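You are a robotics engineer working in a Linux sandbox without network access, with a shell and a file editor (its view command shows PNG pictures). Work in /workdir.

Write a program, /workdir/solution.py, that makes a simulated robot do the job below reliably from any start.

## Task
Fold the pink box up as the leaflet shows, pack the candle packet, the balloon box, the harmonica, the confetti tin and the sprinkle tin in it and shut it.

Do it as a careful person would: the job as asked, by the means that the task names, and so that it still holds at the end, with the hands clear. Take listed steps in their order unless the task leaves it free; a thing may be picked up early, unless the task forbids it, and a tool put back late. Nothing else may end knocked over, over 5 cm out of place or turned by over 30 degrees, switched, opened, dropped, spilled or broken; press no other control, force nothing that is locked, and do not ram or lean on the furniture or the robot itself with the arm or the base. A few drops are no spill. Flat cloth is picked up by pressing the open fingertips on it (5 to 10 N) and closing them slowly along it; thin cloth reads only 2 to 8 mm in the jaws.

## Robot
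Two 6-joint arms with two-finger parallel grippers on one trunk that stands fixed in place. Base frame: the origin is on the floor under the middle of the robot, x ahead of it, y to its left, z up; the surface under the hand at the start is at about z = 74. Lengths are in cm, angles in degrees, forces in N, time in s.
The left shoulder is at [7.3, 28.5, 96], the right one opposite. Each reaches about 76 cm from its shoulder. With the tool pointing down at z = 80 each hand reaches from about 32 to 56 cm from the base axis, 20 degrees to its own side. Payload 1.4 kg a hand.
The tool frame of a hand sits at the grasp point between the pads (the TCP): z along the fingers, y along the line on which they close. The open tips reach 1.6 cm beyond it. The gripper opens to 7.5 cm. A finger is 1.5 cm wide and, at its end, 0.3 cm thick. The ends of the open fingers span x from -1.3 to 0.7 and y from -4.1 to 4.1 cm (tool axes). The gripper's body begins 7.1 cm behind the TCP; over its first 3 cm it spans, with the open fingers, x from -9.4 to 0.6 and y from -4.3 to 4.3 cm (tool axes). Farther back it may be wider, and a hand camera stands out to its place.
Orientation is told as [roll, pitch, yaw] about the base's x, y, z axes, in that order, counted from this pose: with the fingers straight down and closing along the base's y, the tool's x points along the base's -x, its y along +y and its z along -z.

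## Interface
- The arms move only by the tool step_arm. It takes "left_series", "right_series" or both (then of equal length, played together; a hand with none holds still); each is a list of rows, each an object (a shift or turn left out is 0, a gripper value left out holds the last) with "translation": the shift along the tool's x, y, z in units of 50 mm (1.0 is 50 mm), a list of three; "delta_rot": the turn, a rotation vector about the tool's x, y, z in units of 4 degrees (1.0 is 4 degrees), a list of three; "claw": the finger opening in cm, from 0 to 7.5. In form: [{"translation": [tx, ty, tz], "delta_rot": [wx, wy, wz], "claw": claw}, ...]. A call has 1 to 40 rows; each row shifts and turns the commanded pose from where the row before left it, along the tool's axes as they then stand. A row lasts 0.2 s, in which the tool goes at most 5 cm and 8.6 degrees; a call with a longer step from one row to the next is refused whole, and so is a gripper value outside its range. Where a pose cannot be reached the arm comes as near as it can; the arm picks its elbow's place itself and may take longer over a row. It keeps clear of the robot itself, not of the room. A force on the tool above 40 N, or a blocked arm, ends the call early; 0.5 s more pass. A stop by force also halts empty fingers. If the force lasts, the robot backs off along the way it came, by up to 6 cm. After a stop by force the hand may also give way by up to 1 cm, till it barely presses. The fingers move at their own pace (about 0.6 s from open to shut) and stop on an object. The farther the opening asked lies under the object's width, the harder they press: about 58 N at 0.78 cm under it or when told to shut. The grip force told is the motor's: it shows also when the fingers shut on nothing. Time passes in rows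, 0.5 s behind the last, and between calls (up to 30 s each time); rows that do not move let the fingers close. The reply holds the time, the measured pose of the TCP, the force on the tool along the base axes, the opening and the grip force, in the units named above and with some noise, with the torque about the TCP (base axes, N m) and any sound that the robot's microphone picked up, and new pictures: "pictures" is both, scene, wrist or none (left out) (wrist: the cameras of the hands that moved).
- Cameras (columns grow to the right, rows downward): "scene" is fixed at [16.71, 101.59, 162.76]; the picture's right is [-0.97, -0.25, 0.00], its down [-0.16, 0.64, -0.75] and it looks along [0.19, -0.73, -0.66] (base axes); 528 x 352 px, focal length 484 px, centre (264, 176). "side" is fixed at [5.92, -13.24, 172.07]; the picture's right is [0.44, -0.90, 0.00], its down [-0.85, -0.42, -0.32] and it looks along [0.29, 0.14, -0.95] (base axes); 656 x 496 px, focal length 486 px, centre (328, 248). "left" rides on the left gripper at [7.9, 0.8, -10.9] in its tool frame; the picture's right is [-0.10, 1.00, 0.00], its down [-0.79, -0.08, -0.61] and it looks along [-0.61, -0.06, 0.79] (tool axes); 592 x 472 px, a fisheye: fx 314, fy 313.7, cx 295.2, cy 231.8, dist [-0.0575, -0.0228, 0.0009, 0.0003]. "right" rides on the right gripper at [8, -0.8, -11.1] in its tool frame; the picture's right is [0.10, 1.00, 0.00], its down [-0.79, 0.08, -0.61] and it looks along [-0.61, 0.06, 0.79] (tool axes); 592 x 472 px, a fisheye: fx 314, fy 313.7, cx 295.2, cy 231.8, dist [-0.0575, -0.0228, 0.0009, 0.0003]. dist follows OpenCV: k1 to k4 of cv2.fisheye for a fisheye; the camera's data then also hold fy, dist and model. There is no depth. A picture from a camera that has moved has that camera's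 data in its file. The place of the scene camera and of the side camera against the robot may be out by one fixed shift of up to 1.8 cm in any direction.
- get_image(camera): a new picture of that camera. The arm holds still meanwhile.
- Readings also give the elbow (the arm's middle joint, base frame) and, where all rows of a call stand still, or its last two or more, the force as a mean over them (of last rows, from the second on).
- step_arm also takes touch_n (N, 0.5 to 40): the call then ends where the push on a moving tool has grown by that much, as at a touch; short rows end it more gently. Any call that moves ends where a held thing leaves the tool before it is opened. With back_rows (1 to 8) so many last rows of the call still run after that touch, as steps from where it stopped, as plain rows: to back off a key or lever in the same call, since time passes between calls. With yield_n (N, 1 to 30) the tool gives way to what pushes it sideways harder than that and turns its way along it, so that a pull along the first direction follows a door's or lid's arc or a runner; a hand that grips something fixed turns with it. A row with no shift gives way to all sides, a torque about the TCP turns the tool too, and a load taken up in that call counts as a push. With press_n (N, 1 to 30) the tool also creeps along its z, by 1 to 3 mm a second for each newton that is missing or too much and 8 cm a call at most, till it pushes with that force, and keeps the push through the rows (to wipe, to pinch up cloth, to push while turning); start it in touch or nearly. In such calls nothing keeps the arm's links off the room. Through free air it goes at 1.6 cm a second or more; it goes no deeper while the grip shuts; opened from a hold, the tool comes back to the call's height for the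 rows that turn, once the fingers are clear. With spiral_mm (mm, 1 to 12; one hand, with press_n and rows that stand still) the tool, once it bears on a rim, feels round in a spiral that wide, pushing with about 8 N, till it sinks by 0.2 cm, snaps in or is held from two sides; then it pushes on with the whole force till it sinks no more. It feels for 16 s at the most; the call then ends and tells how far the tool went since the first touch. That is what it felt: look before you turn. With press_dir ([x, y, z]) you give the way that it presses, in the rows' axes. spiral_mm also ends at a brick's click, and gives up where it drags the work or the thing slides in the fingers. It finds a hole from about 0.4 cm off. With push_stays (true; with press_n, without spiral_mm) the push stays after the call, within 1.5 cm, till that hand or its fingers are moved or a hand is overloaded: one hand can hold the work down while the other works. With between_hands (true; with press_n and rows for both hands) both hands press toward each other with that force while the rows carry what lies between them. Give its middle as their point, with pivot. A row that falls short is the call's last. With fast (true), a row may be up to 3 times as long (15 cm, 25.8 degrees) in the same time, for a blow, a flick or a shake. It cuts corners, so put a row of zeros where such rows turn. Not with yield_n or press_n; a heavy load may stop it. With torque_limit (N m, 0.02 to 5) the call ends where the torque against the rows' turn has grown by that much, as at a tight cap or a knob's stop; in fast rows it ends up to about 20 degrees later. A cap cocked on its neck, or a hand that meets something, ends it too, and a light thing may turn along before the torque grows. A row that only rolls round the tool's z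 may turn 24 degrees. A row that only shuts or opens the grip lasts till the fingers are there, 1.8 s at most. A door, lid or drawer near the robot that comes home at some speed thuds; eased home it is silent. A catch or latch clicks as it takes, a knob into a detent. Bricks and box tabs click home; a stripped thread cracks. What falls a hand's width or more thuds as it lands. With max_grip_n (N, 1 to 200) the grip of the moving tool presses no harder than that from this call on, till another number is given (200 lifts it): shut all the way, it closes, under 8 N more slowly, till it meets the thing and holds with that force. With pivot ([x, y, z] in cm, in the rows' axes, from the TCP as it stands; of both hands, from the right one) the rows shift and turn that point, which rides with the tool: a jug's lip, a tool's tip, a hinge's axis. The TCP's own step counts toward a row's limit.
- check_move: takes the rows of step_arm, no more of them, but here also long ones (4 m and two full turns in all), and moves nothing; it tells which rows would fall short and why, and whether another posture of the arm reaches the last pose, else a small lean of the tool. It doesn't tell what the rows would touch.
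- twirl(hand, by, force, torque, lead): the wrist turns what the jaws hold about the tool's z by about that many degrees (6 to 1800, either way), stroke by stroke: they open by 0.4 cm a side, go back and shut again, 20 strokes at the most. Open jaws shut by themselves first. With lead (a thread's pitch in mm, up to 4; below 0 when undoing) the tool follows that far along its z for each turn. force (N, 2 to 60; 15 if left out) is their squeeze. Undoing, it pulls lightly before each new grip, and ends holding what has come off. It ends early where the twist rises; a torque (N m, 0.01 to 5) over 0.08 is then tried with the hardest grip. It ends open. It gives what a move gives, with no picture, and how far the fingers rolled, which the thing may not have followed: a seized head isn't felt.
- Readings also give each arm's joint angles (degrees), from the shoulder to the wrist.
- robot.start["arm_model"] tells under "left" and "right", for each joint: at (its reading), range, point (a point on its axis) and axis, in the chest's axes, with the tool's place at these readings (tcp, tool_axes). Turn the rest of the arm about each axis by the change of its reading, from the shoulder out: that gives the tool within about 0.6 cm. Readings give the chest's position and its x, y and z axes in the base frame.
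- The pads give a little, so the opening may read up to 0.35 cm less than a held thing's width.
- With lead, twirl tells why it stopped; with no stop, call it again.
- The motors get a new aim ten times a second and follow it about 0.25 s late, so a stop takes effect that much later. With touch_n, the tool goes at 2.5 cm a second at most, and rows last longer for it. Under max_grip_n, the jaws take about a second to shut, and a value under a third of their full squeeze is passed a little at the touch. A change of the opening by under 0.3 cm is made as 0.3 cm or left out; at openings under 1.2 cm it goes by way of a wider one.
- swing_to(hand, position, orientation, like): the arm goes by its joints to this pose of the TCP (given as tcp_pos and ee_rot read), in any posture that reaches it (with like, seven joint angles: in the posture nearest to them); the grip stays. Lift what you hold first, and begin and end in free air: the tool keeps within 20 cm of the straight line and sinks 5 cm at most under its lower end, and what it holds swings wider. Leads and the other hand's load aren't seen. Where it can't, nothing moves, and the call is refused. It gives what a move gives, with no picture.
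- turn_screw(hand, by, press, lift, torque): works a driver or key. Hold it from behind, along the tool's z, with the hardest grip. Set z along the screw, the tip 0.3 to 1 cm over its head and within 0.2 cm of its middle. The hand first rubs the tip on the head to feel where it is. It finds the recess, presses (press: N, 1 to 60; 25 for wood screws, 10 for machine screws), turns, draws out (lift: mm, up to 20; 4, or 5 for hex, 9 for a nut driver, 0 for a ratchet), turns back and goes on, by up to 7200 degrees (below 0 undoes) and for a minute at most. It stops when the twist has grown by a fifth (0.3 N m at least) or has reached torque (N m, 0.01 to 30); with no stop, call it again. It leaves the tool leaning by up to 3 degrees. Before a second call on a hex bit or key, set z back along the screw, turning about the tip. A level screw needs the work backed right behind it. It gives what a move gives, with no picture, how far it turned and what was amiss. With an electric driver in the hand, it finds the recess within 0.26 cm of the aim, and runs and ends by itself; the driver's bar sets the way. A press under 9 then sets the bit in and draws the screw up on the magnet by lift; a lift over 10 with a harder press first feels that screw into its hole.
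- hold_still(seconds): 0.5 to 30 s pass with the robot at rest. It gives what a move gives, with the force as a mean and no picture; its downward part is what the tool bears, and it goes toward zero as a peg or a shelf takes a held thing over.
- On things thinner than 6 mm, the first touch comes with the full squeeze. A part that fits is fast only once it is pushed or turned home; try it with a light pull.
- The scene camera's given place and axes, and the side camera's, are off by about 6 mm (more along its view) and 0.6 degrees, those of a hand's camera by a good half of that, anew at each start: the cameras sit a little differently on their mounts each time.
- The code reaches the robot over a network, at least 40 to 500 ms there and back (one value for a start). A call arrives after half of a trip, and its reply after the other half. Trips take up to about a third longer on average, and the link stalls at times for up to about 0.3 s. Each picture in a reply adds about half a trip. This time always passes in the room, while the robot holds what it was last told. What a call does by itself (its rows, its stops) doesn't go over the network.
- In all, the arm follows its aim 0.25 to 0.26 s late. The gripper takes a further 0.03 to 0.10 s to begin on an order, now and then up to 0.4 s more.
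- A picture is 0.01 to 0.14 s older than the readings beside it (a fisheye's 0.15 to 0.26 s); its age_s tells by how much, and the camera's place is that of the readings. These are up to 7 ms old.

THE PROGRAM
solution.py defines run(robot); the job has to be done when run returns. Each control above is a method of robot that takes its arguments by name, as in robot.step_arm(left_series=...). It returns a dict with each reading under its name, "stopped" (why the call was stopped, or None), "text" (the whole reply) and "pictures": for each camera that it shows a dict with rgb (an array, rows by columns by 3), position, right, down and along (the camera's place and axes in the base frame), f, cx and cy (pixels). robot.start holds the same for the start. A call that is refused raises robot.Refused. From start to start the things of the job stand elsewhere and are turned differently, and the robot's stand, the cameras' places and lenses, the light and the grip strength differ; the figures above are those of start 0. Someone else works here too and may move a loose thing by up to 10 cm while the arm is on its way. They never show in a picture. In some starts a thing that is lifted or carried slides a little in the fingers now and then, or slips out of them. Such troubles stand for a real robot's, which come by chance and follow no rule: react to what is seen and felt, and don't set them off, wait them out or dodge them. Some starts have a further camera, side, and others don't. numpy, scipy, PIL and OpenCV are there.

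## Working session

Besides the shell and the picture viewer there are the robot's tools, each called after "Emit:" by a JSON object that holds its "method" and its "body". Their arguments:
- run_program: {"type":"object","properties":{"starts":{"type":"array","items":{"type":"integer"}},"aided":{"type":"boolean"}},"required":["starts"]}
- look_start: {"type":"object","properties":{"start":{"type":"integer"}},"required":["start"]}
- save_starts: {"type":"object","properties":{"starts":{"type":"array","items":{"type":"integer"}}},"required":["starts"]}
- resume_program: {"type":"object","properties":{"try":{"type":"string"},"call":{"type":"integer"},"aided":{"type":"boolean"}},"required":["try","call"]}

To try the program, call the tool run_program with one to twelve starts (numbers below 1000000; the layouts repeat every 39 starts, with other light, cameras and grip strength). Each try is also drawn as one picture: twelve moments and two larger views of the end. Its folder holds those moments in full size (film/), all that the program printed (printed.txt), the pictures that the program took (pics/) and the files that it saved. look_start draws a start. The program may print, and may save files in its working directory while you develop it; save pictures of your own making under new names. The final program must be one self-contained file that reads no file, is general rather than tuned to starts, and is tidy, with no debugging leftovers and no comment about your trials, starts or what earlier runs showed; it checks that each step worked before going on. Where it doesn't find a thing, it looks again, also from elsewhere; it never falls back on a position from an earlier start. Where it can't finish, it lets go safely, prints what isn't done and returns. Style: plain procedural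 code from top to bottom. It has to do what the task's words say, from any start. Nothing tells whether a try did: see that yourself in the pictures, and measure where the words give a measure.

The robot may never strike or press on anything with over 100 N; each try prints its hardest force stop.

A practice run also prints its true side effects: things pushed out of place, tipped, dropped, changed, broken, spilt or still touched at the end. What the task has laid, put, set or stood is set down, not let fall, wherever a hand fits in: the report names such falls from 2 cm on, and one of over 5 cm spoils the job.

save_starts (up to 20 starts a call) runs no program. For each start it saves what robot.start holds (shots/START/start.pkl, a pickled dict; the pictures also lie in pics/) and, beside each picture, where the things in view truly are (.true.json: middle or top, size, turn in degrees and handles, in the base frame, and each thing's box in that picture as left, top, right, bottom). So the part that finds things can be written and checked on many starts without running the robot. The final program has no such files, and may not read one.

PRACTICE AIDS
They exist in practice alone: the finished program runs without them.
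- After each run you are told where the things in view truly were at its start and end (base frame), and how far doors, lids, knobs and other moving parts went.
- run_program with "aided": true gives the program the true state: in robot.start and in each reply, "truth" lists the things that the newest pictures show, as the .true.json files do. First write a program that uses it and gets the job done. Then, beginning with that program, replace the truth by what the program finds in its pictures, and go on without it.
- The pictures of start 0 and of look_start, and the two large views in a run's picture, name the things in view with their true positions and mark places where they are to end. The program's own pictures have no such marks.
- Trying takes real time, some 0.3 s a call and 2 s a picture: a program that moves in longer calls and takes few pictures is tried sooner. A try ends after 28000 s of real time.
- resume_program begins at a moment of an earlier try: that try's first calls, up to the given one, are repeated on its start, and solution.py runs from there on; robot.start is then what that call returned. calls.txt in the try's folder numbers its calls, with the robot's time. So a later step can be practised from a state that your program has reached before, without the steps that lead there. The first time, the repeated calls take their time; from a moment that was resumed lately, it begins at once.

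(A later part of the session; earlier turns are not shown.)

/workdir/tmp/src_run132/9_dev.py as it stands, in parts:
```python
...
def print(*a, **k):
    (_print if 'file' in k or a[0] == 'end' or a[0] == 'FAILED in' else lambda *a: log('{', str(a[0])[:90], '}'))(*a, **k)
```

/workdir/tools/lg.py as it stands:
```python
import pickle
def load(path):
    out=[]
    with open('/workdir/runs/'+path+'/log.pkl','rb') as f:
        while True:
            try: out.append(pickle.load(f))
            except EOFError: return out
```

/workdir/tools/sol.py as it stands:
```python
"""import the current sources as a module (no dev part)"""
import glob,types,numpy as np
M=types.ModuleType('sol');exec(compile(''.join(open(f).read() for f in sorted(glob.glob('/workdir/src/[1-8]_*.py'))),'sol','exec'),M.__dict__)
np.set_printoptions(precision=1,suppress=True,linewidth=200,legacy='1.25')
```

```bash
cd /workdir && cat src/1_arm.py
```

```text
"""Folds the pink mailer box from its flat blank, packs five party things into it and shuts it.

Lengths are in cm, angles in degrees, forces in N; poses are 4 x 4 matrices.
The box's frame lies under the middle of its floor, with x along the front wall and y toward the lid.
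"""
from contextlib import suppress
from itertools import cycle, product

import cv2
import numpy as np
from scipy.ndimage import map_coordinates
from scipy.optimize import least_squares
from scipy.spatial.transform import Rotation

HANDS = ('left', 'right')
SIGN = {'left': -1, 'right': 1}
TABLE = 74.0

robot = None
arm = {hand: {'base': np.zeros(3)} for hand in HANDS}      # calibration, aim and queued rows of each arm
world = {'angles': {}, 'things': {}, 'shots': [], 'tried': []}     # the latest reply and all that has been seen


class Trouble(Exception):
    """A move or a look went wrong; the step may be tried again."""


class Unfinished(Exception):
    """A step could not be done."""


# ---------------------------------------------------------------- geometry

def sin(a):
    return np.sin(np.radians(a))


def cos(a):
    return np.cos(np.radians(a))


def atan(y, x):
    return np.degrees(np.arctan2(y, x))


def rx(a):
    return np.array([[1, 0, 0], [0, cos(a), -sin(a)], [0, sin(a), cos(a)]])


def ry(a):
    return np.array([[cos(a), 0, sin(a)], [0, 1, 0], [-sin(a), 0, cos(a)]])


def rz(a):
    return np.array([[cos(a), -sin(a), 0], [sin(a), cos(a), 0], [0, 0, 1]])


def turn(vector):
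    return cv2.Rodrigues(np.radians(np.array(vector, float)))[0]


def rotvec(R):
    return np.degrees(Rotation.from_matrix(R).as_rotvec())


def frame(R=np.eye(3), p=(0, 0, 0)):
    T = np.eye(4)
    T[:3, :3], T[:3, 3] = R, p
    return T


def inv(T):
    return frame(T[:3, :3].T, -T[:3, :3].T @ T[:3, 3])


def put(T, points):
    return np.asarray(points, float) @ T[:3, :3].T + T[:3, 3]


def shift(T, by):
    return frame(T[:3, :3], T[:3, 3] + by)


def at(R, place, point=(0, 0, 1.6)):
    """The pose with axes R that has its own point (the fingertips) at a place."""
    return frame(R, np.asarray(place, float) - R @ np.asarray(point, float))


def gap(A, B):
    return np.linalg.norm(A[:3, 3] - B[:3, 3]), np.linalg.norm(rotvec(A[:3, :3].T @ B[:3, :3]))


def blend(A, B, s, about=(0, 0, 1.6)):
    R = A[:3, :3] @ turn(s * rotvec(A[:3, :3].T @ B[:3, :3]))
    return at(R, (1 - s) * put(A, about) + s * put(B, about), about)


def yaw_of(T):
    return atan(T[1, 0], T[0, 0])


# ---------------------------------------------------------------- the arms

DOWN = np.diag([-1., 1., -1.])
FLANGE = np.array([[0, 0, 1.], [0, 1, 0], [-1, 0, 0]])
LIMITS = np.array([[-148, 173], [-88, 118], [2, 175], [-88, 88], [2, 178], [-118, 118.]])
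STIFFNESS = np.radians([80, 80, 80, 10, 10, 10.])       # N m per degree
PLAY = np.array([.25, .75, .45, .38, .4, .4])           # how far friction lets a joint trail
BACKLASH = np.array([-.15, -.05, 0, 0, -.05, -.05])

# Forearm, wrist and hand as balls (x, y, z, radius); the last two are the fingers.
BALLS = [np.array([(x, 0, 5 + x / 24, 4.) for x in np.linspace(2, 24.5, 7)]),
         np.array([(7.4, 0, 5, 4.3), (3.5, 0, 3, 3.8), (7.4, 0, 0, 4.2)]),
         np.array([(-4.4, 0, -13, 3.5), (-4.4, 0, -10, 3.5),
                   *[(x, y, -8.5, 2.2) for x in (-7.5, -4.4, -1.3) for y in (-3, 3)],
                   (8, 0, -11.5, 2.5), (4, 0, -12, 1.5), (-2, 0, -4.5, 2.5), (-.7, 0, -1.5, 1.3)])]
RADII = np.concatenate([b[:, 3] for b in BALLS])


def other(hand):
    return HANDS[hand == 'left']


def shoulder(hand):
    return np.array([6., -30. * SIGN[hand], 96.]) + arm[hand]['base']


def bearing(hand, place):
    return atan(place[1] - shoulder(hand)[1], place[0] - shoulder(hand)[0])


def links(hand, q):
    """Frames of forearm, wrist and tool, and a point on and the axis of each joint."""
    g = SIGN[hand]
    A = rz(g * q[0])
    B = A @ ry(q[1])
    C = B @ ry(q[2] - 90)
    D = C @ ry(q[3])
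    E = D @ rz(-g * (q[4] - 90))
    F = E @ rx(g * q[5])
    p2 = shoulder(hand) + A @ [2, 0, 0]
    p3 = p2 + B @ [0, 0, 26.4]
    p4 = p3 + C @ [24.5, 0, 6.]
    p5 = p4 + D @ [7.4, 0, 0]
    frames = [frame(C, p3), frame(D, p4), frame(F @ FLANGE, p5 + F @ [16.63, 0, -4.4])]
    axes = np.array([[0, 0, g], A[:, 1], A[:, 1], A[:, 1], -g * D[:, 2], g * E[:, 0]])
    return frames, np.array([shoulder(hand), p2, p3, p4, p5, p5]), axes


def pose_of(hand, q):
    return links(hand, q)[0][2]


def pose_told(hand, q):
    """The pose that the robot tells, and is to be told, for joint readings."""
    return shift(pose_of(hand, q), -arm[hand]['base'])


def joints_told(hand, T):
    return joints_of(hand, shift(T, arm[hand]['base']))


def joints_of(hand, T):
    """Joint angles for a tool pose, or None where it is too far."""
    g = SIGN[hand]
    F = T[:3, :3] @ FLANGE.T
    wrist = T[:3, 3] - F @ [16.63, 0, -4.4] - shoulder(hand)
    swing = atan(wrist[1], wrist[0])
    G = rz(-swing) @ F
    side = np.degrees(np.arcsin(np.clip(G[1, 0], -1, 1)))
    pitch = (atan(-G[2, 0], G[0, 0]) + 100) % 360 - 100
    X = (ry(pitch) @ rz(side)).T @ G
    u = np.hypot(wrist[0], wrist[1]) - 2 - 7.4 * cos(pitch)
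    v = wrist[2] + 7.4 * sin(pitch)
    upper, fore = 26.4, np.hypot(24.5, 6)
    c = (u * u + v * v - upper ** 2 - fore ** 2) / (2 * upper * fore)
    if abs(c) > 1:
        return None
    elbow = np.degrees(np.arccos(c))
    q2 = atan(u, v) - atan(fore * sin(elbow), upper + fore * c)
    q3 = elbow + atan(6, 24.5)
    return np.array([g * swing, q2, q3, pitch - q2 - q3 + 90, 90 - g * side, g * atan(X[2, 1], X[1, 1])])


def margin(q):
    return -99 if q is None else float(np.min(np.minimum(q - LIMITS[:, 0], LIMITS[:, 1] - q)))


def balls(hand, q):
    return np.concatenate([put(T, b[:, :3]) for T, b in zip(links(hand, q)[0], BALLS)])


def clearance(hand, q):
    """Room between an arm and the other one."""
    A, B = balls(hand, q), balls(other(hand), joints_of(other(hand), arm[other(hand)]['aim']))
    return float((np.linalg.norm(A[:, None] - B[None], axis=2) - RADII[:, None] - RADII).min())


def trunk_room(hand, q):
    """Room between a hand and the plate that the arms stand on; the camera may pass over its edge."""
    x, _, z = (balls(hand, q - arm[hand]['offset']) - arm[hand]['base']).T
    x[-4:-2] += np.interp(z[-4:-2], (86, 88.5, 89.5), (0, 5, 14))
    return (x - RADII)[7:].min() - 17


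def ease(hand, T):
    """How comfortably a hand takes a pose: below 0 it cannot, from 15 on it is at ease."""
    q = joints_of(hand, T)
    if q is None:
        return -99
    table_room = (balls(hand, q)[:-2, 2] - RADII[:-2]).min() - TABLE - .3
    return min(15, margin(q), q[2] - 25, 3 * clearance(hand, q), 6 * trunk_room(hand, q), 10 * table_room)


def choose(hand, poses, leans=(0, 15, 30, 38, -15, -30)):
    """The flip and lean of the hand at which all of poses(flip, lean) are easiest."""
    ways = [(flip, lean) for flip in (1, -1) for lean in leans]
    return max(ways, key=lambda way: min(ease(hand, T) for T in poses(*way)) - abs(way[1]) / 10)


def tool(heading, lean=0, tilt=0, spin=0):
    return rz(heading) @ ry(-lean) @ rx(tilt) @ rz(spin) @ DOWN


def read_joints(hand):
    now = world['now']
    roll, pitch, yaw = now[hand + '_ee_rot']
    q = joints_told(hand, frame(rz(yaw) @ ry(pitch) @ rx(roll) @ DOWN, now[hand + '_tcp_pos']))
    coarse = np.delete(np.array(now[hand + '_joint angles'], float), 2)
    return q if q is not None and np.abs(q - coarse).max() < .5 else coarse


def true_joints(hand):
    return read_joints(hand) + arm[hand]['offset'] + BACKLASH * arm[hand]['way']


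def where(hand):
    return pose_of(hand, true_joints(hand))


def opening(hand):
    return world['now'][hand + '_grip_width']


def friction(q):
    return np.array([.25, .42 + .45 * max(0, sin(q[1])), .45, .38, .4, .4])


def sag(hand, q, force, point):
    """The joints' deflection while a point of the tool exerts a force."""
    frames, points, axes = links(hand, q)
    return (axes * np.cross(put(frames[2], point) - points, force)).sum(1) / 100 / STIFFNESS


# ---------------------------------------------------------------- moving

def row_between(A, B):
    D = inv(A) @ B
    return {'translation': (D[:3, 3] / 5).tolist(), 'delta_rot': (rotvec(D[:3, :3]) / 4).tolist()}


def rows_between(A, B, least=1):
    distance, angle = gap(A, B)
    count = max(least, int(max(distance / 4.9, angle / 8.4)) + 1)
    way = [blend(A, B, s, (0, 0, 0)) for s in np.linspace(0, 1, count + 1)]
    return [row_between(a, b) for a, b in zip(way, way[1:])]


def row_pose(row):
    return frame(turn(4 * np.array(row['delta_rot'])), 5 * np.array(row['translation']))


def still():
    return {'translation': [0., 0., 0.], 'delta_rot': [0., 0., 0.]}


def rest_here(hand):
    """Takes the place where the arm stands as its command."""
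    arm[hand].update(command=pose_told(hand, read_joints(hand)), aim=where(hand), sag=np.zeros(6), lead=np.zeros(6), rows=[])


def sync(hand):
    """Gives the arm a command that is known exactly."""
    q = read_joints(hand)
    T = pose_told(hand, q)
    rest_here(hand)
    try:
        world['now'] = robot.swing_to(hand=hand, position=T[:3, 3].tolist(), like=np.insert(q, 2, 0).tolist(),
                                      orientation=Rotation.from_matrix(T[:3, :3] @ DOWN).as_euler('xyz', degrees=True).tolist())
    except robot.Refused:
        pass


def go(hand, T=None, push=(0, 0, 0), point=(0, 0, 1.6), claw=None, step=3., rows=1, joint=False, more=0, most_sag=12.5):
    """Queues rows that take a hand to T, where a point of it exerts the force push (None: the same as before).

    The joints are soft, so the command leads each one by its friction and by its sag under that force.
    In steps under 2 cm the fingers move along with the rows, else they start at once.
    """
    a = arm[hand]
    A = a['aim']
    T = A if T is None else T
    qa, qb = joints_of(hand, A), joints_of(hand, T)
    if margin(qb) < 0 or qa is None:
        raise Trouble(f'the {hand} hand cannot reach its aim')
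    sag0, claw0, last = a['sag'], a['claw'], qa + a['sag']
    sag1 = more + (sag0 if push is None else sag(hand, qb, np.asarray(push, float), point))
    sag1 = sag1 / max(1, np.abs(sag1).max() / most_sag)
    while trunk_room(hand, qb + sag1) < min(1.5, trunk_room(hand, qb) - .1):
        sag1 = .93 * sag1

    def between(s):
        return pose_of(hand, qa + (qb - qa) * s) if joint else blend(A, T, s)

    fine = [between(s) for s in np.linspace(0, 1, 9)]
    longest = max(max(d / step, t / 5.5) for d, t in map(gap, fine, fine[1:]))
    count = max(rows, int(np.ceil(8 * longest)), int(np.ceil(np.abs(sag1 - sag0).max() / 2.5)))
    shares = [i / count for i in range(1, count + 1)]
    if step >= 2 and count >= 3:
        shares[-1:] = [1 - .4 / count, 1 - .1 / count, 1]
    for s in shares:
        q = joints_of(hand, between(s))
        if margin(q) < 0:
            raise Trouble(f'the {hand} hand cannot pass on its way')
        q = q + sag0 + (sag1 - sag0) * s
        a['lead'] = np.clip(a['lead'] + 6 * (q - last), -PLAY, PLAY)
        command = pose_told(hand, q - a['offset'] + a['lead'] / PLAY * (friction(q) - BACKLASH))
        a['rows'] += rows_between(a['command'], command)
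        a['command'], last = command, q
        if claw is not None:
            a['rows'][-1]['claw'] = a['claw'] = float(np.clip(claw if step >= 2 else claw0 + (claw - claw0) * s, 0, 7.5))
    a.update(aim=T, sag=sag1, way=a['lead'] / PLAY)


def wait(hand, rows=1):
    arm[hand]['rows'] += [still() for _ in range(rows)]


def command_before(hand, rows):
    """The command as it stands while the last rows are not yet played."""
    command = arm[hand]['command']
    for row in rows[::-1]:
        command = command @ inv(row_pose(row))
    return command


def rejoin(hand, done, left):
    """Rows that lead back into a series which ended early."""
    rows = rows_between(pose_told(hand, read_joints(hand)), command_before(hand, left), 4)
    claws = [row['claw'] for row in done if 'claw' in row]
    if claws:
        rows[-1]['claw'] = claws[-1]
    return rows + left


def send(rest=1, may_stall=False, **options):
    """Plays the queued rows of both hands. After a stall that is allowed for, the way back to the command is queued."""
    queue = {hand: arm[hand]['rows'] for hand in HANDS if arm[hand]['rows']}
    for hand in queue:
        arm[hand]['rows'] = []
    for _ in range(12):
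        if not queue:
            return
        count = max(map(len, queue.values())) + rest
        queue = {hand: rows + [still()] * (count - len(rows)) for hand, rows in queue.items()}
        try:
            world['now'] = robot.step_arm(**{hand + '_series': rows[:40] for hand, rows in queue.items()}, **options)
        except robot.Refused as why:
            for hand in queue:
                arm[hand]['rows'] = queue[hand]
            raise Trouble(f'a move was refused: {why}')
        world['heard'] += str(world['now'].get('heard') or '')
        why = world['now']['stopped'] or next((str(v) for k, v in world['now'].items() if 'out of reach' in k), None)
        if not why:
            queue, rest = {hand: rows[40:] for hand, rows in queue.items() if count > 40}, 0
        elif 'left the tool' in why and not world.get('carrying'):
            done = int(why.split()[3])
            for hand in HANDS:
                if hand in queue or np.abs(arm[hand]['sag']).max() > .3:
                    queue[hand] = rejoin(hand, queue.get(hand, [])[:done], queue.get(hand, [])[done:])
                else:
                    rest_here(hand)
        elif 'blocked' in why and may_stall:
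            for hand in sorted(HANDS, key=lambda hand: hand in queue):
                send()
                arm[hand]['rows'] = rejoin(hand, [], [])
            return
        else:
            break
    for hand in HANDS:
        if world['now']['stopped']:
            rest_here(hand)
        elif hand in queue:
            sync(hand)
    raise Trouble(why)


def settle(hand):
    """Corrects each joint by its reading till the free fingertips are where they were sent."""
    send()
    a = arm[hand]
    for _ in range(3):
        if np.linalg.norm(put(where(hand), [0, 0, 1.6]) - put(a['aim'], [0, 0, 1.6])) < .15:
            return
        q, error, command = read_joints(hand), lack(hand), joints_told(hand, a['command'])
        if command is None:
            return
        large = np.abs(error) > [.08, .12, .12, .25, .25, .3]
        way = np.where(large, np.sign(error), a['way'])
        better = np.where((command - q) * error > 0, command + error, q + error + way * friction(q))
        T = pose_told(hand, np.where(large, better, command))
        a.update(rows=rows_between(a['command'], T), command=T, way=way, lead=way * PLAY)
        send()


def lack(hand):
    return joints_of(hand, arm[hand]['aim']) - true_joints(hand)


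def above(hand, T, rise):
    """T raised, leaning outward as far as the reach needs."""
    heading, place = bearing(hand, T[:3, 3]), put(T, [0, 0, 1.6]) + [0, 0, rise]
    for lean in range(0, 60, 3):
        U = at(rz(heading) @ ry(-lean) @ rz(-heading) @ T[:3, :3], place)
        q = joints_of(hand, U)
        if margin(q) > 3 and q[2] > 35:
            return U
    return shift(T, [0, 0, rise])


def lift_off(hand, rise=8):
    """Unloads a hand and raises it."""
    go(hand, step=1, rows=2)
    go(hand, above(hand, arm[hand]['aim'], rise))


def route(hand, T, claw=None):
    """Goes to T by the joints, bending the way round the other arm if need be."""
    qa, qb = joints_of(hand, arm[hand]['aim']), joints_of(hand, T)
    if qa is None or margin(qb) < 0:
        raise Trouble(f'the {hand} hand cannot reach its aim')
    ways = []
    for aside_by in (0, 5, 10, 15):
        for outward in (0, 7, 14):
            bulge = np.array([-aside_by, outward, -1.3 * outward, .3 * outward, 0, 0])
            way = [qa + (qb - qa) * s + bulge * min(1, 3 * s, 3 - 3 * s) for s in np.linspace(0, 1, 10)]
            room = min(min(2.5, clearance(hand, q), trunk_room(hand, q), margin(q), q[2] - 20) for q in way[1:-1])
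            ways.append((room - (aside_by + outward) / 100, way[3::3] if bulge.any() else way[-1:]))
    for q in max(ways, key=lambda way: way[0])[1]:
        go(hand, pose_of(hand, q), claw=claw, joint=True)


def hover(hand, T, claw=None, height=6.):
    """Brings a hand over the pose T, passing high enough over the box."""
    A = arm[hand]['aim']
    card = card_points()
    for level in np.arange(max(TABLE + 9, T[2, 3] + height), TABLE + 26, 3.):
        start, end = above(hand, A, level - A[2, 3]) if level > A[2, 3] + .5 else A, above(hand, T, level - T[2, 3])
        qa, qb = joints_of(hand, start), joints_of(hand, end)
        if qa is None or qb is None or min(room_over(card, hand, qa + (qb - qa) * s) for s in np.linspace(.1, .9, 9)) > .5:
            break
    if start is not A:
        go(hand, start)
    route(hand, end, claw)
    if level > T[2, 3] + height + 3:
        go(hand, above(hand, T, height))
    send()


def room_over(points, hand, q):
    """Room between a hand, its open fingers included, and some points."""
    tips = put(pose_of(hand, q), [(0, y, z) for y in (-4, 0, 4) for z in (.6, -2)])
    centres, radii = np.r_[balls(hand, q)[7:], tips], np.r_[RADII[7:], np.ones(6)]
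    return float((np.linalg.norm(centres[:, None] - points[None], axis=2) - radii[:, None]).min())


def aside(hand):
    """Takes a hand out of the other one's way."""
    place = np.array([32, -38 * SIGN[hand], TABLE + 18])
    hover(hand, frame(tool(bearing(hand, place)), place), height=0)


def recover():
    """After a move that went wrong: sets down what is carried, lets go and takes both hands away."""
    def drop_rows():
        for hand in HANDS:
            if arm[hand]['rows']:
                arm[hand].update(command=command_before(hand, arm[hand]['rows']), aim=where(hand), rows=[])

    def slacken(hand):
        command = arm[hand]['command']
        rest_here(hand)
        if gap(command, arm[hand]['command'])[0] > 1.5:
            arm[hand]['rows'] = rows_between(command, arm[hand]['command'], 4)
            send()
        else:
            arm[hand]['command'] = command

    def set_down(hand):
        if hand == carrying and opening(hand) > 1.5:
            go(hand, shift(where(hand), [0, 0, TABLE + .8 - put(where(hand), [0, 0, 1.6])[2]]), step=.8)
            send(touch_n=12)

    def let_go(hand):
        if arm[hand]['aim'][2, 3] < TABLE + 12:
            upright = hand != carrying and abs(arm[hand]['aim'][2, 1]) < .35
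            go(hand, claw=7.5 if upright else min(7.5, opening(hand) + 1.5))
            wait(hand, 4)
            go(hand, above(hand, arm[hand]['aim'], 8), step=1.5)
            send(max_grip_n=200)

    carrying = world.pop('carrying', None)
    for move, hand in product((slacken, set_down, let_go, sync, aside), HANDS):
        drop_rows()
        with suppress(Trouble):
            move(hand)
    drop_rows()


def insist(what, done, action, tries=4):
    """Repeats an action till a look shows that it has worked."""
    for attempt in range(tries + 1):
        try:
            if done():
                return
            if attempt < tries:
                action()
        except Trouble as why:
            print(f'{what}: {why}')
            recover()
    raise Unfinished(what)
```

```bash
cd /workdir && cat tools/w.py && cat src/9_dev.py && ls runs 2>/dev/null | tail -30; ls -d */ 
```

```text
"""w.py RUN FROM TO names [hand]: true angles per call, box pose, fingertip in the box frame"""
import sys,glob,pickle;sys.path.insert(0,'/workdir/tools')
from lg import load
from sol import *
N={'sL':'left side','sR':'right side','feL':'left front ear','feR':'right front ear','beL':'left back ear','beR':'right back ear','fr':'front wall','top':'wall top','in':'inner wall','back':'back wall','lid':'lid','flap':'lid flap','wL':'left lid wing','wR':'right lid wing'}
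run,a,b,names=sys.argv[1],int(sys.argv[2]),int(sys.argv[3]),sys.argv[4].split(',');hands=sys.argv[5].split(',') if sys.argv[5:] else []
L=load(run);g=np.eye(4);off={h:np.zeros(6) for h in M.HANDS};B=None
cks=[pickle.load(open(f,'rb')) for f in glob.glob(f'/workdir/runs/{run}/*.ck')]
if cks:
    ck=min(cks,key=lambda c:abs(c[2]-a));g=ck[1].get('gauge',g);off={h:ck[0][h]["offset"] for h in M.HANDS}
    for h in M.HANDS: M.arm[h]["base"]=ck[0][h].get("base",np.zeros(3))
for e in L:
    if e[0]!='call' or not a<=e[1]<=b or e[2]=='get_image':continue
    r=e[4];t={x['name'].replace('pink box ',''):x for x in r.get('truth') or []};p=t.get('pink box')
    if p:B=g@M.frame(M.rz(p['yaw']),[*p['centre'][:2],74])
    o=[str(e[1])]+[f"{n}={t[N[n]]['now']:.0f}" for n in names if N[n] in t]+(['@%.1f,%.1f/%.0f'%(*p['centre'][:2],p['yaw'])+(' t%d'%p['tilt'] if p['tilt']>1 else '')] if p else [])
    for h in hands:
        if h+'_series' in e[3] and B is not None:
            T=M.inv(B)@M.pose_of(h,np.delete(np.array(r[h+'_joint angles']),2)+off[h])
            o.append(h[0]+'%.1f,%.1f,%.1f'%tuple(M.put(T,[0,0,1.6]))+' F%d,%d,%d'%tuple(-np.round(B[:3,:3].T@r[h+'_contact_force']))+' w%.1f'%r[h+'_grip_width'])
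    print(*o,(r['stopped'] or '')[22:60],r.get('heard') or '')


# ================================================================ DEV ONLY
import pickle, os, time, traceback
np.set_printoptions(precision=1, suppress=True, linewidth=200, legacy='1.25')
NAME = {'sideL': 'left side', 'sideR': 'right side', 'front earL': 'left front ear', 'front earR': 'right front ear', 'back earL': 'left back ear',
        'back earR': 'right back ear', 'front': 'front wall', 'top': 'wall top', 'inner': 'inner wall', 'back': 'back wall', 'lid': 'lid',
        'flap': 'lid flap', 'wingL': 'left lid wing', 'wingR': 'right lid wing'}
SHORT = {n: n.replace('front ear', 'fe').replace('back ear', 'be').replace('side', 's').replace('wing', 'w').replace('front', 'fr').replace('inner', 'in') for n in NAME}


class Rec:
    def __init__(s, r):
        s.angles = {}; s.r, s.start, s.Refused, s.n, s.f, s.truth = r, r.start, r.Refused, 0, open('log.pkl', 'wb'), r.start.get('truth')

    def note(s, *what):
        pickle.dump(what, s.f); s.f.flush()

    def __getattr__(s, name):
        def call(**k):
            rep = getattr(s.r, name)(**k); s.n += 1
            s.truth = rep.get('truth') or s.truth
            s.angles.update(true_angles())
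            s.note('call', s.n, name, k, {a: b for a, b in rep.items() if a != 'pictures'})
            if rep.get('heard'): log(f"<{rep['heard']}>")
            if rep.get('stopped'): log(f"<STOP {s.n} {rep['stopped'][:70]}>")
            return rep
        return call


def log(*a):
    print(*a, end=' ', file=LOG, flush=True)


def truth():
    return {t['name'].replace('pink box ', ''): t for t in robot.truth or []}


def true_box():
    b = truth().get('pink box')
    return b and frame(rz(b['yaw']), [*b['centre'][:2], TABLE])


def true_angles():
    t = truth()
    return {n: t[m]['now'] for n, m in NAME.items() if m in t}


def snap(kind, hand, names, picture, **more):
    robot.note(kind, robot.n, hand, names, dict(eye=eye(hand), tool=where(hand), box=world['box'].copy(), angles=dict(world['angles']), claw=opening(hand),
               other=where(other(hand)), other_claw=opening(other(hand)), gauge=world.get('gauge'), truth=robot.truth, lens=arm[hand]['lens'], step=world.get('step'), **more))


def true_look(hand, *names, **k):
    send()
    picture = take(hand); snap('look', hand, names, picture)
    if true_box() is not None:
        world['box'] = world['gauge'] @ true_box()
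    world['angles'].update(robot.angles)
    names = [k for m in names for k in (('top',) if m == 'hood' else (m,))]; b = truth().get('pink box')
    log(f"[{robot.n}", *[f"{SHORT[k]}={true_angles()[k]:.0f}" if k in true_angles() else SHORT[k] + '?' for k in names],
        '?' if not b else '@%.0f,%.0f/%.0f' % (*b['centre'][:2], b['yaw']) + (f" tilt{b['tilt']}" if b['tilt'] > 1 else '') + ']')


_fit_box = fit_box
def fit_box(*a):
    r = _fit_box(*a); world['quality'] = r[2], r[3]; return r


_look, _take = look, take
def take(hand):
    picture = _take(hand)
    if 'looking' in world: snap('look', hand, world['looking'][0], picture, real=1, or_else=world['looking'][1])
    return picture


def look(hand, *names, or_else=()):
    world['looking'] = names, or_else; send(); n = robot.n
    try: picture = _look(hand, *names, or_else=or_else)
    except Trouble: log('[LOST', *world['quality'], ']'); raise
    finally: del world['looking']
    world.setdefault('gauge', np.eye(4)); t = true_angles(); B = true_box(); names = [('top' if m == 'hood' else m) for m in names]; o = []
    for k in PANELS:
        off = k in t and abs(t[k] - angle(k)) > (3 if k in names else 9)
        if k in names or off: o.append(f'{SHORT[k]}={angle(k):.0f}' + (f'({t[k]:.0f})' if off else ''))
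    e = 0 if B is None else np.linalg.norm((world['gauge'] @ B - world['box'])[:2, 3]); h, m = world['quality']
    place = '@%.0f,%.0f/%.0f' % (*world['box'][:2, 3], yaw_of(world['box']))
    o += [place] * (place != world.get('told')) + ['e%.1f' % e] * int(e > .55) + [f'q{h}/{m}'] * int(h < 2 * m) + ['again'] * (robot.n > n + 1); world['told'] = place
    if o: log(f'[{robot.n}', ' '.join(o) + ']')
    return picture


def true_find_blank():
    world['box'] = true_box(); world['places'] = [world['box']]
    x = world['box'][0, 3]; world['lane'] = float(max(min(x + 3, 40), 37, x - 10.5))


_calibrate = calibrate
def calibrate():
    _calibrate()
    if true_box() is not None: world['gauge'] = world['box'] @ inv(true_box())
    log('c')


_note_things = note_things
def note_things(picture, hand):
    snap('things', hand, (), picture) if 'box' in world else None
    before = dict(world['things']); r = _note_things(picture, hand); t = truth()
    if world['step'] != 'prepare':
        log('(' + ' '.join(f"{n[:3]}" + ('' if n not in t else '%.1f' % np.linalg.norm(world['things'][n][:2, 3] - put(world.get('gauge', np.eye(4)), t[n]['centre'])[:2])) for n in r) + ')')
    return r


WATCHING = []
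def traced(fn):
    def wrap(*a, **k):
        log(fn.__name__ + ('' if not a or not isinstance(a[0], str) else '(' + a[0] + ')'))
        on = fn.__name__ in WATCH
        if not DRY and not any(arm[h]['rows'] for h in HANDS) and fn.__name__ not in ('swing', 'recover'): save(f'{robot.n}_{fn.__name__}')
        if on: WATCHING.append(fn.__name__)
        try: r = fn(*a, **k)
        finally:
            if on: WATCHING.pop()
        if isinstance(r, float): log(f'>{r:.0f}')
        return r
    wrap.__name__ = fn.__name__
    return wrap


_send = send
def send(*a, **k):
    hands = [h for h in HANDS if arm[h]['rows']]
    if not (WATCHING and hands) or DRY: return _send(*a, **k)
    _send(*a, **k); h = hands[0]; robot.get_image(camera=SPY or h); t = true_angles(); b = truth().get('pink box'); n = world['now']
    B = world['gauge'] @ true_box() if b else world['box']
    log(f"\n  <{robot.n}", *[f"{SHORT[k]}={t[k]:.0f}" for k in SHOW if k in t], '' if not b else '@%.1f,%.1f/%.0f t%d' % (*b['centre'][:2], b['yaw'], b['tilt']),
        h[0], put(inv(B) @ where(h), [0, 0, 1.6]), 'F', -np.round(B[:3, :3].T @ n[h + '_contact_force']), 'w%.1f>' % n[h + '_grip_width'])


for _n in 'shut_lid prise stroke carry sweep_ear anchor crease_front hold_front stand_near_side stand_far_side regrip_front lid_is_shut roll_hood squeeze_front catch_tabs press_home hold_side free_side tuck_ear lift_lid stand_lid push_lid recover swing move_thing scan_table hook_front'.split():
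    if _n in globals(): globals()[_n] = traced(globals()[_n])


def save(name):
    pickle.dump((arm, {**world, 'now': {k: v for k, v in world['now'].items() if k != 'pictures'}}, robot.n), open(name + '.ck', 'wb'))


def restore(path):
    a, w, robot.n = pickle.load(open('/workdir/runs/' + path + '.ck', 'rb'))
    arm.update(a); world.update(w)
    for h in HANDS: arm[h].setdefault('base', np.zeros(3))
    if 'table' in world and 'near' not in world: world['near'], world['far'] = table_edges()
    if 'left_tcp_pos' in robot.start: world['now'] = robot.start


def run(the_robot):
    global robot, LOG
    LOG = open('trace.txt', 'w'); robot = Rec(the_robot); steps = STEPS
    names = [s.__name__ for s in STEPS]
    if RESUME:
        restore(RESUME); tag = RESUME.split('/')[1]
        steps = STEPS[names.index(tag) + 1:] if tag in names else ([first] if 'first' in globals() else []) + STEPS[names.index(world['step']) + ('first' in globals()):]
    try:
        for step in steps:
            world['step'] = step.__name__; log(f'\n{step.__name__.upper()} {robot.n}:'); step(); send(); save(step.__name__)
            if step.__name__ == UNTIL: break
        print('end', robot.n, {SHORT[k]: round(v) for k, v in world['angles'].items()})
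    except (Trouble, Unfinished) as why:
        log('\nFAILED', why, [f.name for f in traceback.extract_tb(why.__traceback__)][1:]); print('FAILED in', world['step'], robot.n, str(why)[:100])
        if not DRY: recover()
DRY = False
_print = print
def print(*a, **k):
    (_print if 'file' in k or a[0] == 'end' or a[0] == 'FAILED in' else lambda *a: log('{', str(a[0])[:90], '}'))(*a, **k)
131_start67
131_start68
131_start70
131_start72
131_start73
131_start74
131_start75
131_start76
131_start77
132_start106
132_start111
132_start128
132_start222
132_start41
132_start47
132_start54
132_start69
132_start71
132_start78
132_start79
132_start98
133_start222
133_start261
133_start69
133_start78
134_start261
135_start261
136_start261
137_start261
138_start69
dev/
pics/
runs/
shots/
src/
start0/
tmp/
tools/
```

```bash
cd /workdir && export OMP_NUM_THREADS=1 OPENBLAS_NUM_THREADS=1 && cat > tmp/r1.py <<'E'
import sys,glob,os,re,pickle;sys.path.insert(0,'/workdir/tools')
from lg import load
import numpy as np
for run in sorted(glob.glob('/workdir/runs/13[013]_start*')):
    name=os.path.basename(run)
    rs=sorted(int(os.path.basename(f).split('_')[0]) for f in glob.glob(run+'/*_roll_hood.ck'))
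    qs=sorted(int(os.path.basename(f).split('_')[0]) for f in glob.glob(run+'/*_squeeze_front.ck'))
    if not rs: continue
    L=load(name)
    for a in rs:
        b=min([q for q in qs if q>a]+[a+25])
        o=[]
        for e in L:
            if e[0]!='call' or not a<e[1]<=b+3 or e[2]!='step_arm':continue
            r=e[4];t={x['name'].replace('pink box ',''):x for x in r.get('truth') or []}
            if 'wall top' in t:
                o.append(('|' if e[1]==b+1 else '')+'%.0f/%.0f(%.0f)'%(t['wall top']['now'],t['inner wall']['now'] if 'inner wall' in t else -1,np.linalg.norm(r['left_contact_force'])))
        print(name[:3],name[9:],' '.join(o[-9:]))
E
python tmp/r1.py
```

```text
130 55 54/31(8) 54/39(9) 55/44(10) 53/56(12) 56/76(10) 61/82(6) |65/77(4) 66/74(4) 67/75(2)
130 56 56/31(9) 57/37(9) 58/38(10) 57/48(10) 60/68(8) 65/74(8) |70/69(4) 72/67(3) 73/73(1)
130 57 58/15(8) 62/19(10) 62/32(10) 64/33(10) 64/39(10) 94/43(8) |94/36(3) 94/36(3) 85/58(1)
130 58 68/16(9) 78/16(10) 80/17(10) 90/22(11) 89/30(12) 97/40(13) |97/39(5) 97/39(4) 96/47(0)
130 59 58/24(9) 58/36(8) 60/38(11) 58/50(10) 67/68(7) 78/67(8) |79/64(4) 80/61(4) 80/66(2)
130 60 63/14(10) 66/16(9) 80/16(8) 87/17(8) 98/25(7) 98/41(10) |98/41(5) 97/38(4) 97/47(2)
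130 61 57/25(8) 57/36(10) 60/37(11) 59/46(10) 67/66(8) 75/68(9) |76/66(4) 76/65(4) 76/71(2)
130 63 61/29(10) 63/30(11) 65/31(12) 66/35(13) 66/42(13) 97/42(10) |97/36(4) 97/36(3) 96/46(2)
130 83 56/27(8) 55/41(10) 56/47(9) 53/69(8) 54/78(9) 56/82(9) |59/80(5) 61/77(3) 61/80(1)
130 87 62/16(8) 64/18(7) 66/27(9) 69/27(10) 71/31(11) 98/35(8) |97/31(3) 97/31(3) 97/44(1)
130 89 59/20(8) 61/24(9) 61/34(9) 63/36(10) 63/43(10) 90/48(7) |90/41(3) 90/41(3) 87/59(2)
131 64 92/14(16) 93/15(18) 93/16(16) 93/18(15) 93/22(15) 97/47(12) |97/46(6) 97/46(6) 96/48(2)
131 65 58/16(6) 62/18(8) 64/22(9) 66/29(10) 67/30(10) 96/41(9) |95/34(2) 95/34(3) 92/48(1)
131 67 64/19(10) 66/22(12) 69/25(12) 71/26(13) 73/28(14) 98/34(12) |97/33(5) 97/33(4) 92/50(3)
131 68 53/31(8) 53/40(9) 54/43(11) 53/52(11) 56/70(11) 57/82(9) |65/78(5) 68/74(4) 68/77(1)
131 70 63/22(10) 64/29(11) 66/30(12) 67/32(13) 66/43(12) 97/41(12) |97/39(4) 97/39(5) 97/42(3)
131 72 60/16(7) 62/19(8) 63/30(8) 65/32(9) 64/44(10) 90/48(7) |90/42(4) 90/41(4) 70/73(1)
131 73 57/24(9) 58/35(12) 60/35(11) 62/37(13) 59/50(11) 94/46(10) |95/44(3) 95/43(3) 96/45(1)
131 74 72/11(6) 74/12(7) 85/12(7) 88/13(9) 98/20(7) 98/36(9) |98/34(5) 97/32(4) 87/57(1)
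131 75 59/20(8) 60/24(9) 60/34(9) 62/36(11) 60/47(10) 85/48(10) |86/45(3) 86/44(3) 81/61(5)
131 76 56/23(9) 59/28(9) 60/35(12) 62/35(12) 61/43(12) 96/41(11) |97/39(5) 97/38(3) 96/44(4)
131 77 60/24(11) 60/32(11) 62/32(12) 63/34(13) 64/38(12) 92/46(12) |92/42(4) 93/41(4) 93/47(3)
133 222 66/27(10) 68/27(11) 70/27(13) 72/28(13) 74/31(12) 98/44(9) |97/39(4) 97/39(5) 97/44(1)
133 78 98/34(15) 98/34(15) 97/34(14) 97/34(15) 98/34(16) 98/34(15) |98/34(16) 98/34(6) 97/34(5)
```

```bash
cd /workdir && ls runs/132_start222 | head; cat runs/132_start222/printed.txt | cut -c1-200; wc -l runs/132_start222/calls.txt; sed -n 255,330p runs/132_start222/calls.txt | cut -c1-160
```

```text
calls.txt
film
film.png
pics
printed.txt
solution.py
locking the front wall: the doubled wall is not between the fingers
locking the front wall: the doubled wall is not between the fingers
locking the front wall: the tabs have not caught
locking the front wall: the doubled wall is not between the fingers
Not done: locking the front wall
553 runs/132_start222/calls.txt
255 832.0 s step_arm
256 833.7 s step_arm
257 835.4 s step_arm
258 837.1 s step_arm
259 838.8 s step_arm
260 840.5 s step_arm
261 842.3 s step_arm
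262 844.0 s step_arm
263 845.7 s step_arm
264 847.4 s step_arm
265 849.3 s step_arm
266 851.0 s step_arm
267 852.7 s step_arm
268 854.4 s step_arm
269 856.1 s step_arm
270 857.8 s step_arm
271 859.8 s step_arm
272 861.5 s step_arm
273 863.4 s step_arm
274 865.1 s step_arm
275 867.8 s step_arm
276 869.6 s step_arm
277 872.3 s step_arm
278 875.0 s step_arm
279 879.4 s step_arm
280 886.0 s step_arm
281 889.7 s step_arm
282 890.8 s step_arm
283 891.0 s get_image
284 895.2 s step_arm
285 895.4 s get_image
286 899.5 s step_arm
287 904.6 s step_arm
288 904.8 s get_image
289 907.2 s step_arm
290 909.0 s step_arm
291 910.5 s step_arm
292 911.8 s step_arm
293 912.9 s step_arm
294 914.2 s step_arm
295 916.6 s step_arm
296 923.4 s step_arm
297 923.6 s get_image
298 925.8 s step_arm
299 926.9 s step_arm
300 928.0 s step_arm
301 929.1 s step_arm
302 933.4 s step_arm
303 937.6 s step_arm
304 937.8 s get_image
305 940.6 s step_arm
306 941.8 s step_arm
307 942.9 s step_arm
308 944.0 s step_arm
309 947.3 s step_arm
310 950.9 s step_arm
311 951.0 s get_image
312 956.6 s step_arm
313 956.9 s get_image
314 959.2 s step_arm
315 960.3 s step_arm
316 961.5 s step_arm
317 966.2 s step_arm
318 970.4 s step_arm
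319 970.6 s get_image
320 973.7 s step_arm
321 974.9 s step_arm
322 976.0 s step_arm
323 977.1 s step_arm
324 980.6 s step_arm
325 984.2 s step_arm
326 984.4 s get_image
327 989.7 s step_arm
328 989.9 s get_image
329 992.1 s step_arm
330 993.2 s step_arm
```

```bash
cd /workdir && cat runs/133_start222/trace.txt | cut -c1-1500
```

```text
PREPARE 0: c c c c c c c c c c scan_table 
CLEAR_WAY 47: move_thing(harmonica) (spr0.9 har0.3 con0.5 can0.6) (bal1.2 spr0.5 har0.7) 
RAISE_SIDES 57: [59 @52,8/-31] [61 sL=4(0)] prise(sideL) [70 sL=10] stroke(sideL) >49 [73 sL=17] stroke(sideL) >59 [76 sL=24] stroke(sideL) <STOP 78 stopped in row 13 (left hand): the force on the tool passed its limit > { folding the sideL: stopped in row 13 (left hand): the force on the tool passed its limit a } recover [85 @53,7/-31] [87 sL=30 e0.6] carry(sideL) [89 @54,7/-31] [92 sL=30 @45,27/-1] [94 e0.6] [96 sL=30 e0.6] stroke(sideL) >98 [99 sL=44 @45,28/-1 e0.6] stroke(sideL) >111 [102 sL=51 e0.6] stroke(sideL) >111 [105 sL=55 e0.6] carry(sideL) [107 e0.6] [110 sL=54 @40,27/0 e0.6] [112 @41,28/-0] [114 sR=2 @41,28/0] prise(sideR) [120 sR=10 @41,28/-0] stroke(sideR) >48 [123 sR=12 @39,28/-0] stroke(sideR) >52 [126 sR=16 @38,28/-1] stroke(sideR) >58 [129 sR=20 @37,28/-2] stroke(sideR) >82 [132 sR=28 @34,28/-4] carry(sideL) [135 e0.7] [138 sL=55 @39,27/1 e0.7] [140 @40,28/1] [142 sR=28] stroke(sideR) >94 [145 sR=43 @38,28/-0] stroke(sideR) >110 [148 sR=53 @37,28/-0] stroke(sideR) >111 [151 sR=54 @35,28/-1] 
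FOLD_FRONT_EARS 152: carry(sideL) [154 @35,27/-1 e0.7] [157 sL=55 @40,27/0 e0.7] sweep_ear(L) [159 @41,27/-0] [163 feL=60 @41,27/0] sweep_ear(R) [169 feR=59] 
CREASE_HOOD 169: [173 top=-0] prise(hood) [180 top=5] stroke(hood) >59 [183 top=14] stroke(hood) >70 [186 top=19 @41,28/-0] stroke(hood) >73 [189 top=23 @41,29/-0] stroke(hood) >79 [192 top=32 @41,30/-0] stroke(hood) >96 [195 top=42] stroke(hood) >115 [198 top=56 @41,30/-1] 
CLOSE_FRONT 199: carry(sideL) [204 sL=54 @41,14/1] c c c c c c c c c anchor crease_front [229 @41,14/2] swing(right) >79 hold_front [240 top=54(44) @41,14/1] stand_near_side [249 @41,15/1] stand_far_side [255 sL=77 @41,14/1] [262 sR=77] roll_hood swing(left) >234 squeeze_front catch_tabs <click, click> press_home [299 @40,14/3] [306 @40,14/2] 
CREASE_LID 306: [308 @40,15/2] [310 flap=1 e0.6] prise(flap) [316 flap=6 e0.6] stroke(flap) >41 [319 flap=9] stroke(flap) >47 [322 flap=14] stroke(flap) >56 [325 flap=20 e0.6] stroke(flap) >104 [328 flap=49 @40,14/3 e0.6] stroke(flap) >107 [331 flap=51 e0.6] stroke(flap) >110 [334 flap=59 e0.6] [338 wR=1 @40,14/2] prise(wingR) [347 wR=7 @40,14/3] stroke(wingR) >42 [350 wR=15] stroke(wingR) >57 [353 wR=20] stroke(wingR) >110 [356 wR=33 @38,14/7] stroke(wingR) >115 [359 wR=50 @37,13/8] stroke(wingR) >160 [362 wR=67 @36,13/9] carry(sideL) [367 sL=90 @39,14/0] [369 @39,14/-0 q171/134] [371 wR=67] stroke(wingR) >161 [375 wR=94 @39,14/0] carry(sideL) [380 sL=89 @42,14/-0] [384 wL=0] prise(wingL) [392 wL=8] stroke(wingL) >45 [395 wL=14] stroke(wingL) >56 [398 wL=22] stroke(wingL) >114 [401 wL=42 @42,13/-3] stroke(wingL) >160 [404 wL=73 @42,13/-4] stroke(wingL) >161 [407 wL=94 @42,13/-3] 
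RAISE_BACK 408: carry(sideL) [413 sL=87 @41,12/1] hold_side [416 @41,12/0] tuck_ear(R) [424 @41,12/-0] [431 beR=93 @41,12/0] tuck_ear(L) [440 beL=10 @41,12/1] tuck_ear(L) [449 beL=91 @41,12/0] lift_lid [458 back=9] stand_lid push_lid [460 @40,12/0] [463 back=47(41) @41,13/0 e0.9] free_side 
PLACE_BOX 464: carry(sideL) [467 @41,12/0] [470 sL=90 @40,3/10] 
PACK_ALL 471: (bal0.2) move_thing(candle packet) (bal0.6 har0.7 can0.4 spr0.2 con0.1) { packing the candle packet: the candle packet is not between the fingers } recover move_thing(candle packet) (bal0.5 har0.7 can0.2 spr0.2 con0.1) (bal0.6 spr0.1 har0.4 can0.2) (bal0.3 can0.2) move_thing(balloon box) (bal0.1 spr0.3 har0.7) (bal0.3 can0.1) move_thing(harmonica) (spr0.3 har0.2) (bal0.1 har0.2 can0.2) move_thing(confetti tin) (con0.3) (bal0.3 har0.2 con0.4 can0.2) move_thing(sprinkle tin) (spr0.2) (spr1.2 har0.1 can0.1) move_thing(sprinkle tin) (spr1.1 har0.1 can0.1) (bal0.7 har0.0 can0.2) (spr0.1 har0.1 con0.2 can0.1) 
SHUT 558: lid_is_shut [562 back=45 lid=-5] shut_lid hold_side push_lid [572 @40,3/9] free_side hook_front [577 @40,3/11] lid_is_shut [611 @41,2/11] 
```

```bash
cd /workdir && sed -n 225,283p runs/132_start222/calls.txt | awk '{printf "%s:%s%s ", $1,$2,($4=="get_image"?"I":"")}'; echo; ls runs/132_start222/pics | tr '\n' ' ' | cut -c1-1500; echo; python tools/w.py 133_start222 262 298 fr,top,in,sL,sR,feL,feR left,right
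```

```text
225:769.0I 226:771.4 227:773.1 228:774.6 229:776.1 230:777.2 231:778.5 232:781.0 233:788.0 234:788.2I 235:790.4 236:791.5 237:792.6 238:796.9 239:801.1 240:801.3I 241:804.2 242:805.3 243:806.4 244:807.5 245:810.7 246:814.2 247:814.4I 248:821.8 249:822.9 250:824.0 251:825.1 252:826.8 253:828.5 254:830.2 255:832.0 256:833.7 257:835.4 258:837.1 259:838.8 260:840.5 261:842.3 262:844.0 263:845.7 264:847.4 265:849.3 266:851.0 267:852.7 268:854.4 269:856.1 270:857.8 271:859.8 272:861.5 273:863.4 274:865.1 275:867.8 276:869.6 277:872.3 278:875.0 279:879.4 280:886.0 281:889.7 282:890.8 283:891.0I 
000_left.json 000_left.png 000_right.json 000_right.png 000_scene.json 000_scene.png 000_side.json 000_side.png 004_left.json 004_left.png 007_left.json 007_left.png 011_left.json 011_left.png 013_left.json 013_left.png 016_left.json 016_left.png 019_left.json 019_left.png 022_left.json 022_left.png 025_left.json 025_left.png 029_right.json 029_right.png 033_right.json 033_right.png 036_right.json 036_right.png 039_right.json 039_right.png 042_right.json 042_right.png 045_right.json 045_right.png 049_right.json 049_right.png 052_right.json 052_right.png 054_right.json 054_right.png 058_left.json 058_left.png 060_left.json 060_left.png 063_left.json 063_left.png 067_right.json 067_right.png 078_right.json 078_right.png 081_left.json 081_left.png 084_left.json 084_left.png 092_left.json 092_left.png 096_left.json 096_left.png 099_left.json 099_left.png 103_left.json 103_left.png 107_left.json 107_left.png 109_left.json 109_left.png 113_left.json 113_left.png 115_left.json 115_left.png 117_left.json 117_left.png 121_left.json 121_left.png 124_left.json 124_left.png 128_left.json 128_left.png 132_left.json 132_left.png 134_left.json 134_left.png 137_left.json 137_left.png 140_left.json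 140_left.png 142_left.json 142_left.png 150_left.json 150_left.png 153_left.json 153_left.png 157_left.json 157_left.png 160_left.json 160_left.png 163_left.json 163_left.png 166_left.json 166_left.png 168_left.json 168_left.png 170_left.json 170_left.png 174_left.json 174_left.png 177_left.json 17

263 fr=88 top=49 in=2 sL=76 sR=76 feL=96 feR=96 @40.8,14.3/2 l5.7,-4.9,8.5 F1,0,-1 w0.0  
264 fr=88 top=49 in=2 sL=76 sR=76 feL=96 feR=96 @40.8,14.3/2 l5.4,-4.3,6.9 F0,0,-2 w0.0  
265 fr=89 top=49 in=8 sL=76 sR=76 feL=97 feR=97 @40.8,14.3/2 l5.4,-3.9,6.4 F1,2,-4 w0.0  
266 fr=90 top=50 in=13 sL=77 sR=77 feL=99 feR=99 @40.8,14.3/2 l5.4,-3.5,5.7 F1,1,-5 w0.0  
267 fr=89 top=52 in=15 sL=78 sR=78 feL=99 feR=99 @40.8,14.3/2 l5.4,-3.6,5.5 F4,-1,-7 w0.0  
268 fr=89 top=53 in=17 sL=78 sR=78 feL=100 feR=99 @40.8,14.3/2 l5.3,-3.6,5.2 F2,-1,-8 w0.0  
269 fr=89 top=56 in=17 sL=79 sR=79 feL=100 feR=100 @40.8,14.3/2 l5.4,-3.6,4.9 F0,0,-8 w0.0  
270 fr=90 top=59 in=18 sL=80 sR=80 feL=101 feR=100 @40.8,14.3/2 l5.3,-3.6,4.6 F1,-1,-10 w0.0  
271 fr=89 top=62 in=22 sL=81 sR=81 feL=102 feR=100 @40.8,14.3/2 l5.3,-3.6,4.4 F2,-1,-10 w0.0  
272 fr=89 top=64 in=26 sL=82 sR=82 feL=102 feR=100 @40.8,14.3/2 l5.3,-3.7,4.1 F1,-2,-10 w0.0  
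273 fr=89 top=66 in=27 sL=83 sR=83 feL=102 feR=99 @40.8,14.3/2 l5.3,-3.8,3.9 F-1,-3,-10 w0.0  
274 fr=88 top=68 in=27 sL=84 sR=84 feL=102 feR=99 @40.8,14.3/2 l5.3,-3.8,3.8 F0,-3,-11 w0.0  
275 fr=88 top=70 in=27 sL=85 sR=85 feL=102 feR=99 @40.8,14.3/2 l5.3,-4.0,3.6 F1,-6,-12 w0.0  
276 fr=88 top=72 in=28 sL=86 sR=86 feL=101 feR=98 @40.8,14.3/2 l5.3,-4.1,3.5 F1,-5,-12 w0.0  
277 fr=88 top=74 in=31 sL=87 sR=86 feL=100 feR=98 @40.8,14.3/2 l5.3,-4.3,3.4 F0,-5,-10 w0.0  
278 fr=88 top=98 in=44 sL=90 sR=90 feL=89 feR=89 @40.8,14.3/2 l5.3,-4.9,1.9 F0,-3,-8 w0.0  
279 fr=88 top=97 in=39 sL=90 sR=90 feL=89 feR=89 @40.8,14.3/2 l5.3,-4.6,2.4 F0,-3,-3 w0.0  
280 fr=88 top=97 in=39 sL=90 sR=90 feL=89 feR=89 @40.8,14.3/2 r0.1,-4.3,0.8 F-2,-2,1 w5.4  
281 fr=88 top=97 in=44 sL=90 sR=90 feL=89 feR=89 @40.9,14.4/1 r-0.1,-5.3,0.7 F-1,-2,0 w3.3  
282 fr=88 top=97 in=44 sL=90 sR=90 feL=89 feR=89 @40.9,14.4/1 l5.8,-4.0,6.3 F0,0,1 w0.0  
283 fr=90 top=70 in=107 sL=88 sR=88 feL=90 feR=90 @40.7,14.4/2 r-0.2,-6.3,0.9 F0,0,0 w1.0  
284 fr=90 top=71 in=109 sL=88 sR=88 feL=90 feR=90 @40.6,14.3/1 r-0.1,-6.3,0.9 F1,-1,2 w0.9  
285 fr=90 top=71 in=109 sL=88 sR=88 feL=90 feR=90 @40.6,14.3/1 l6.8,-6.3,5.5 F0,0,-1 w0.0  
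286 fr=90 top=72 in=109 sL=88 sR=88 feL=90 feR=90 @40.6,14.3/1 l6.8,-6.3,5.7 F-1,0,-1 w0.0  
287 fr=90 top=72 in=109 sL=88 sR=88 feL=90 feR=90 @40.6,14.3/1 l6.6,-6.4,5.6 F-2,0,0 w0.0  
288 fr=90 top=72 in=109 sL=88 sR=88 feL=90 feR=90 @40.3,14.4/2 l6.4,-6.3,3.7 F-1,0,-13 w0.0  
289 fr=90 top=72 in=108 sL=88 sR=88 feL=90 feR=90 @40.2,14.3/2 r-0.7,-6.6,-0.1 F0,-2,-20 w0.9  
290 fr=90 top=72 in=108 sL=88 sR=88 feL=90 feR=90 @40.2,14.3/2 r-0.7,-6.5,-0.1 F1,-1,-19 w0.9  
291 fr=90 top=74 in=107 sL=88 sR=88 feL=90 feR=90 @40.2,14.3/2 r-0.7,-6.6,-0.1 F0,-1,-17 w0.9  
292 fr=90 top=74 in=106 sL=88 sR=88 feL=90 feR=90 @40.2,14.3/2 r-0.6,-6.5,-0.0 F0,0,-19 w0.9  
293 fr=90 top=75 in=105 sL=88 sR=88 feL=90 feR=90 @40.2,14.3/2 r-0.7,-6.6,-0.1 F0,-2,-19 w0.9  
294 fr=89 top=80 in=98 sL=88 sR=88 feL=90 feR=90 @40.2,14.2/3 r0.5,-6.1,1.2 F0,0,0 w7.5  click, click
295 fr=89 top=80 in=98 sL=88 sR=88 feL=90 feR=90 @40.2,14.2/3 r-0.0,-15.5,6.5 F-1,-1,1 w7.5  
296 fr=89 top=80 in=98 sL=88 sR=88 feL=90 feR=90 @40.2,14.2/3 l6.8,-6.5,8.7 F0,0,0 w0.0  
297 fr=89 top=80 in=98 sL=88 sR=88 feL=90 feR=90 @40.2,14.2/3 r-10.7,-52.0,16.3 F-2,1,0 w7.5  
298 fr=89 top=80 in=98 sL=88 sR=88 feL=90 feR=90 @40.2,14.2/3 l0.7,-6.1,11.7 F0,0,0 w0.0  
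```

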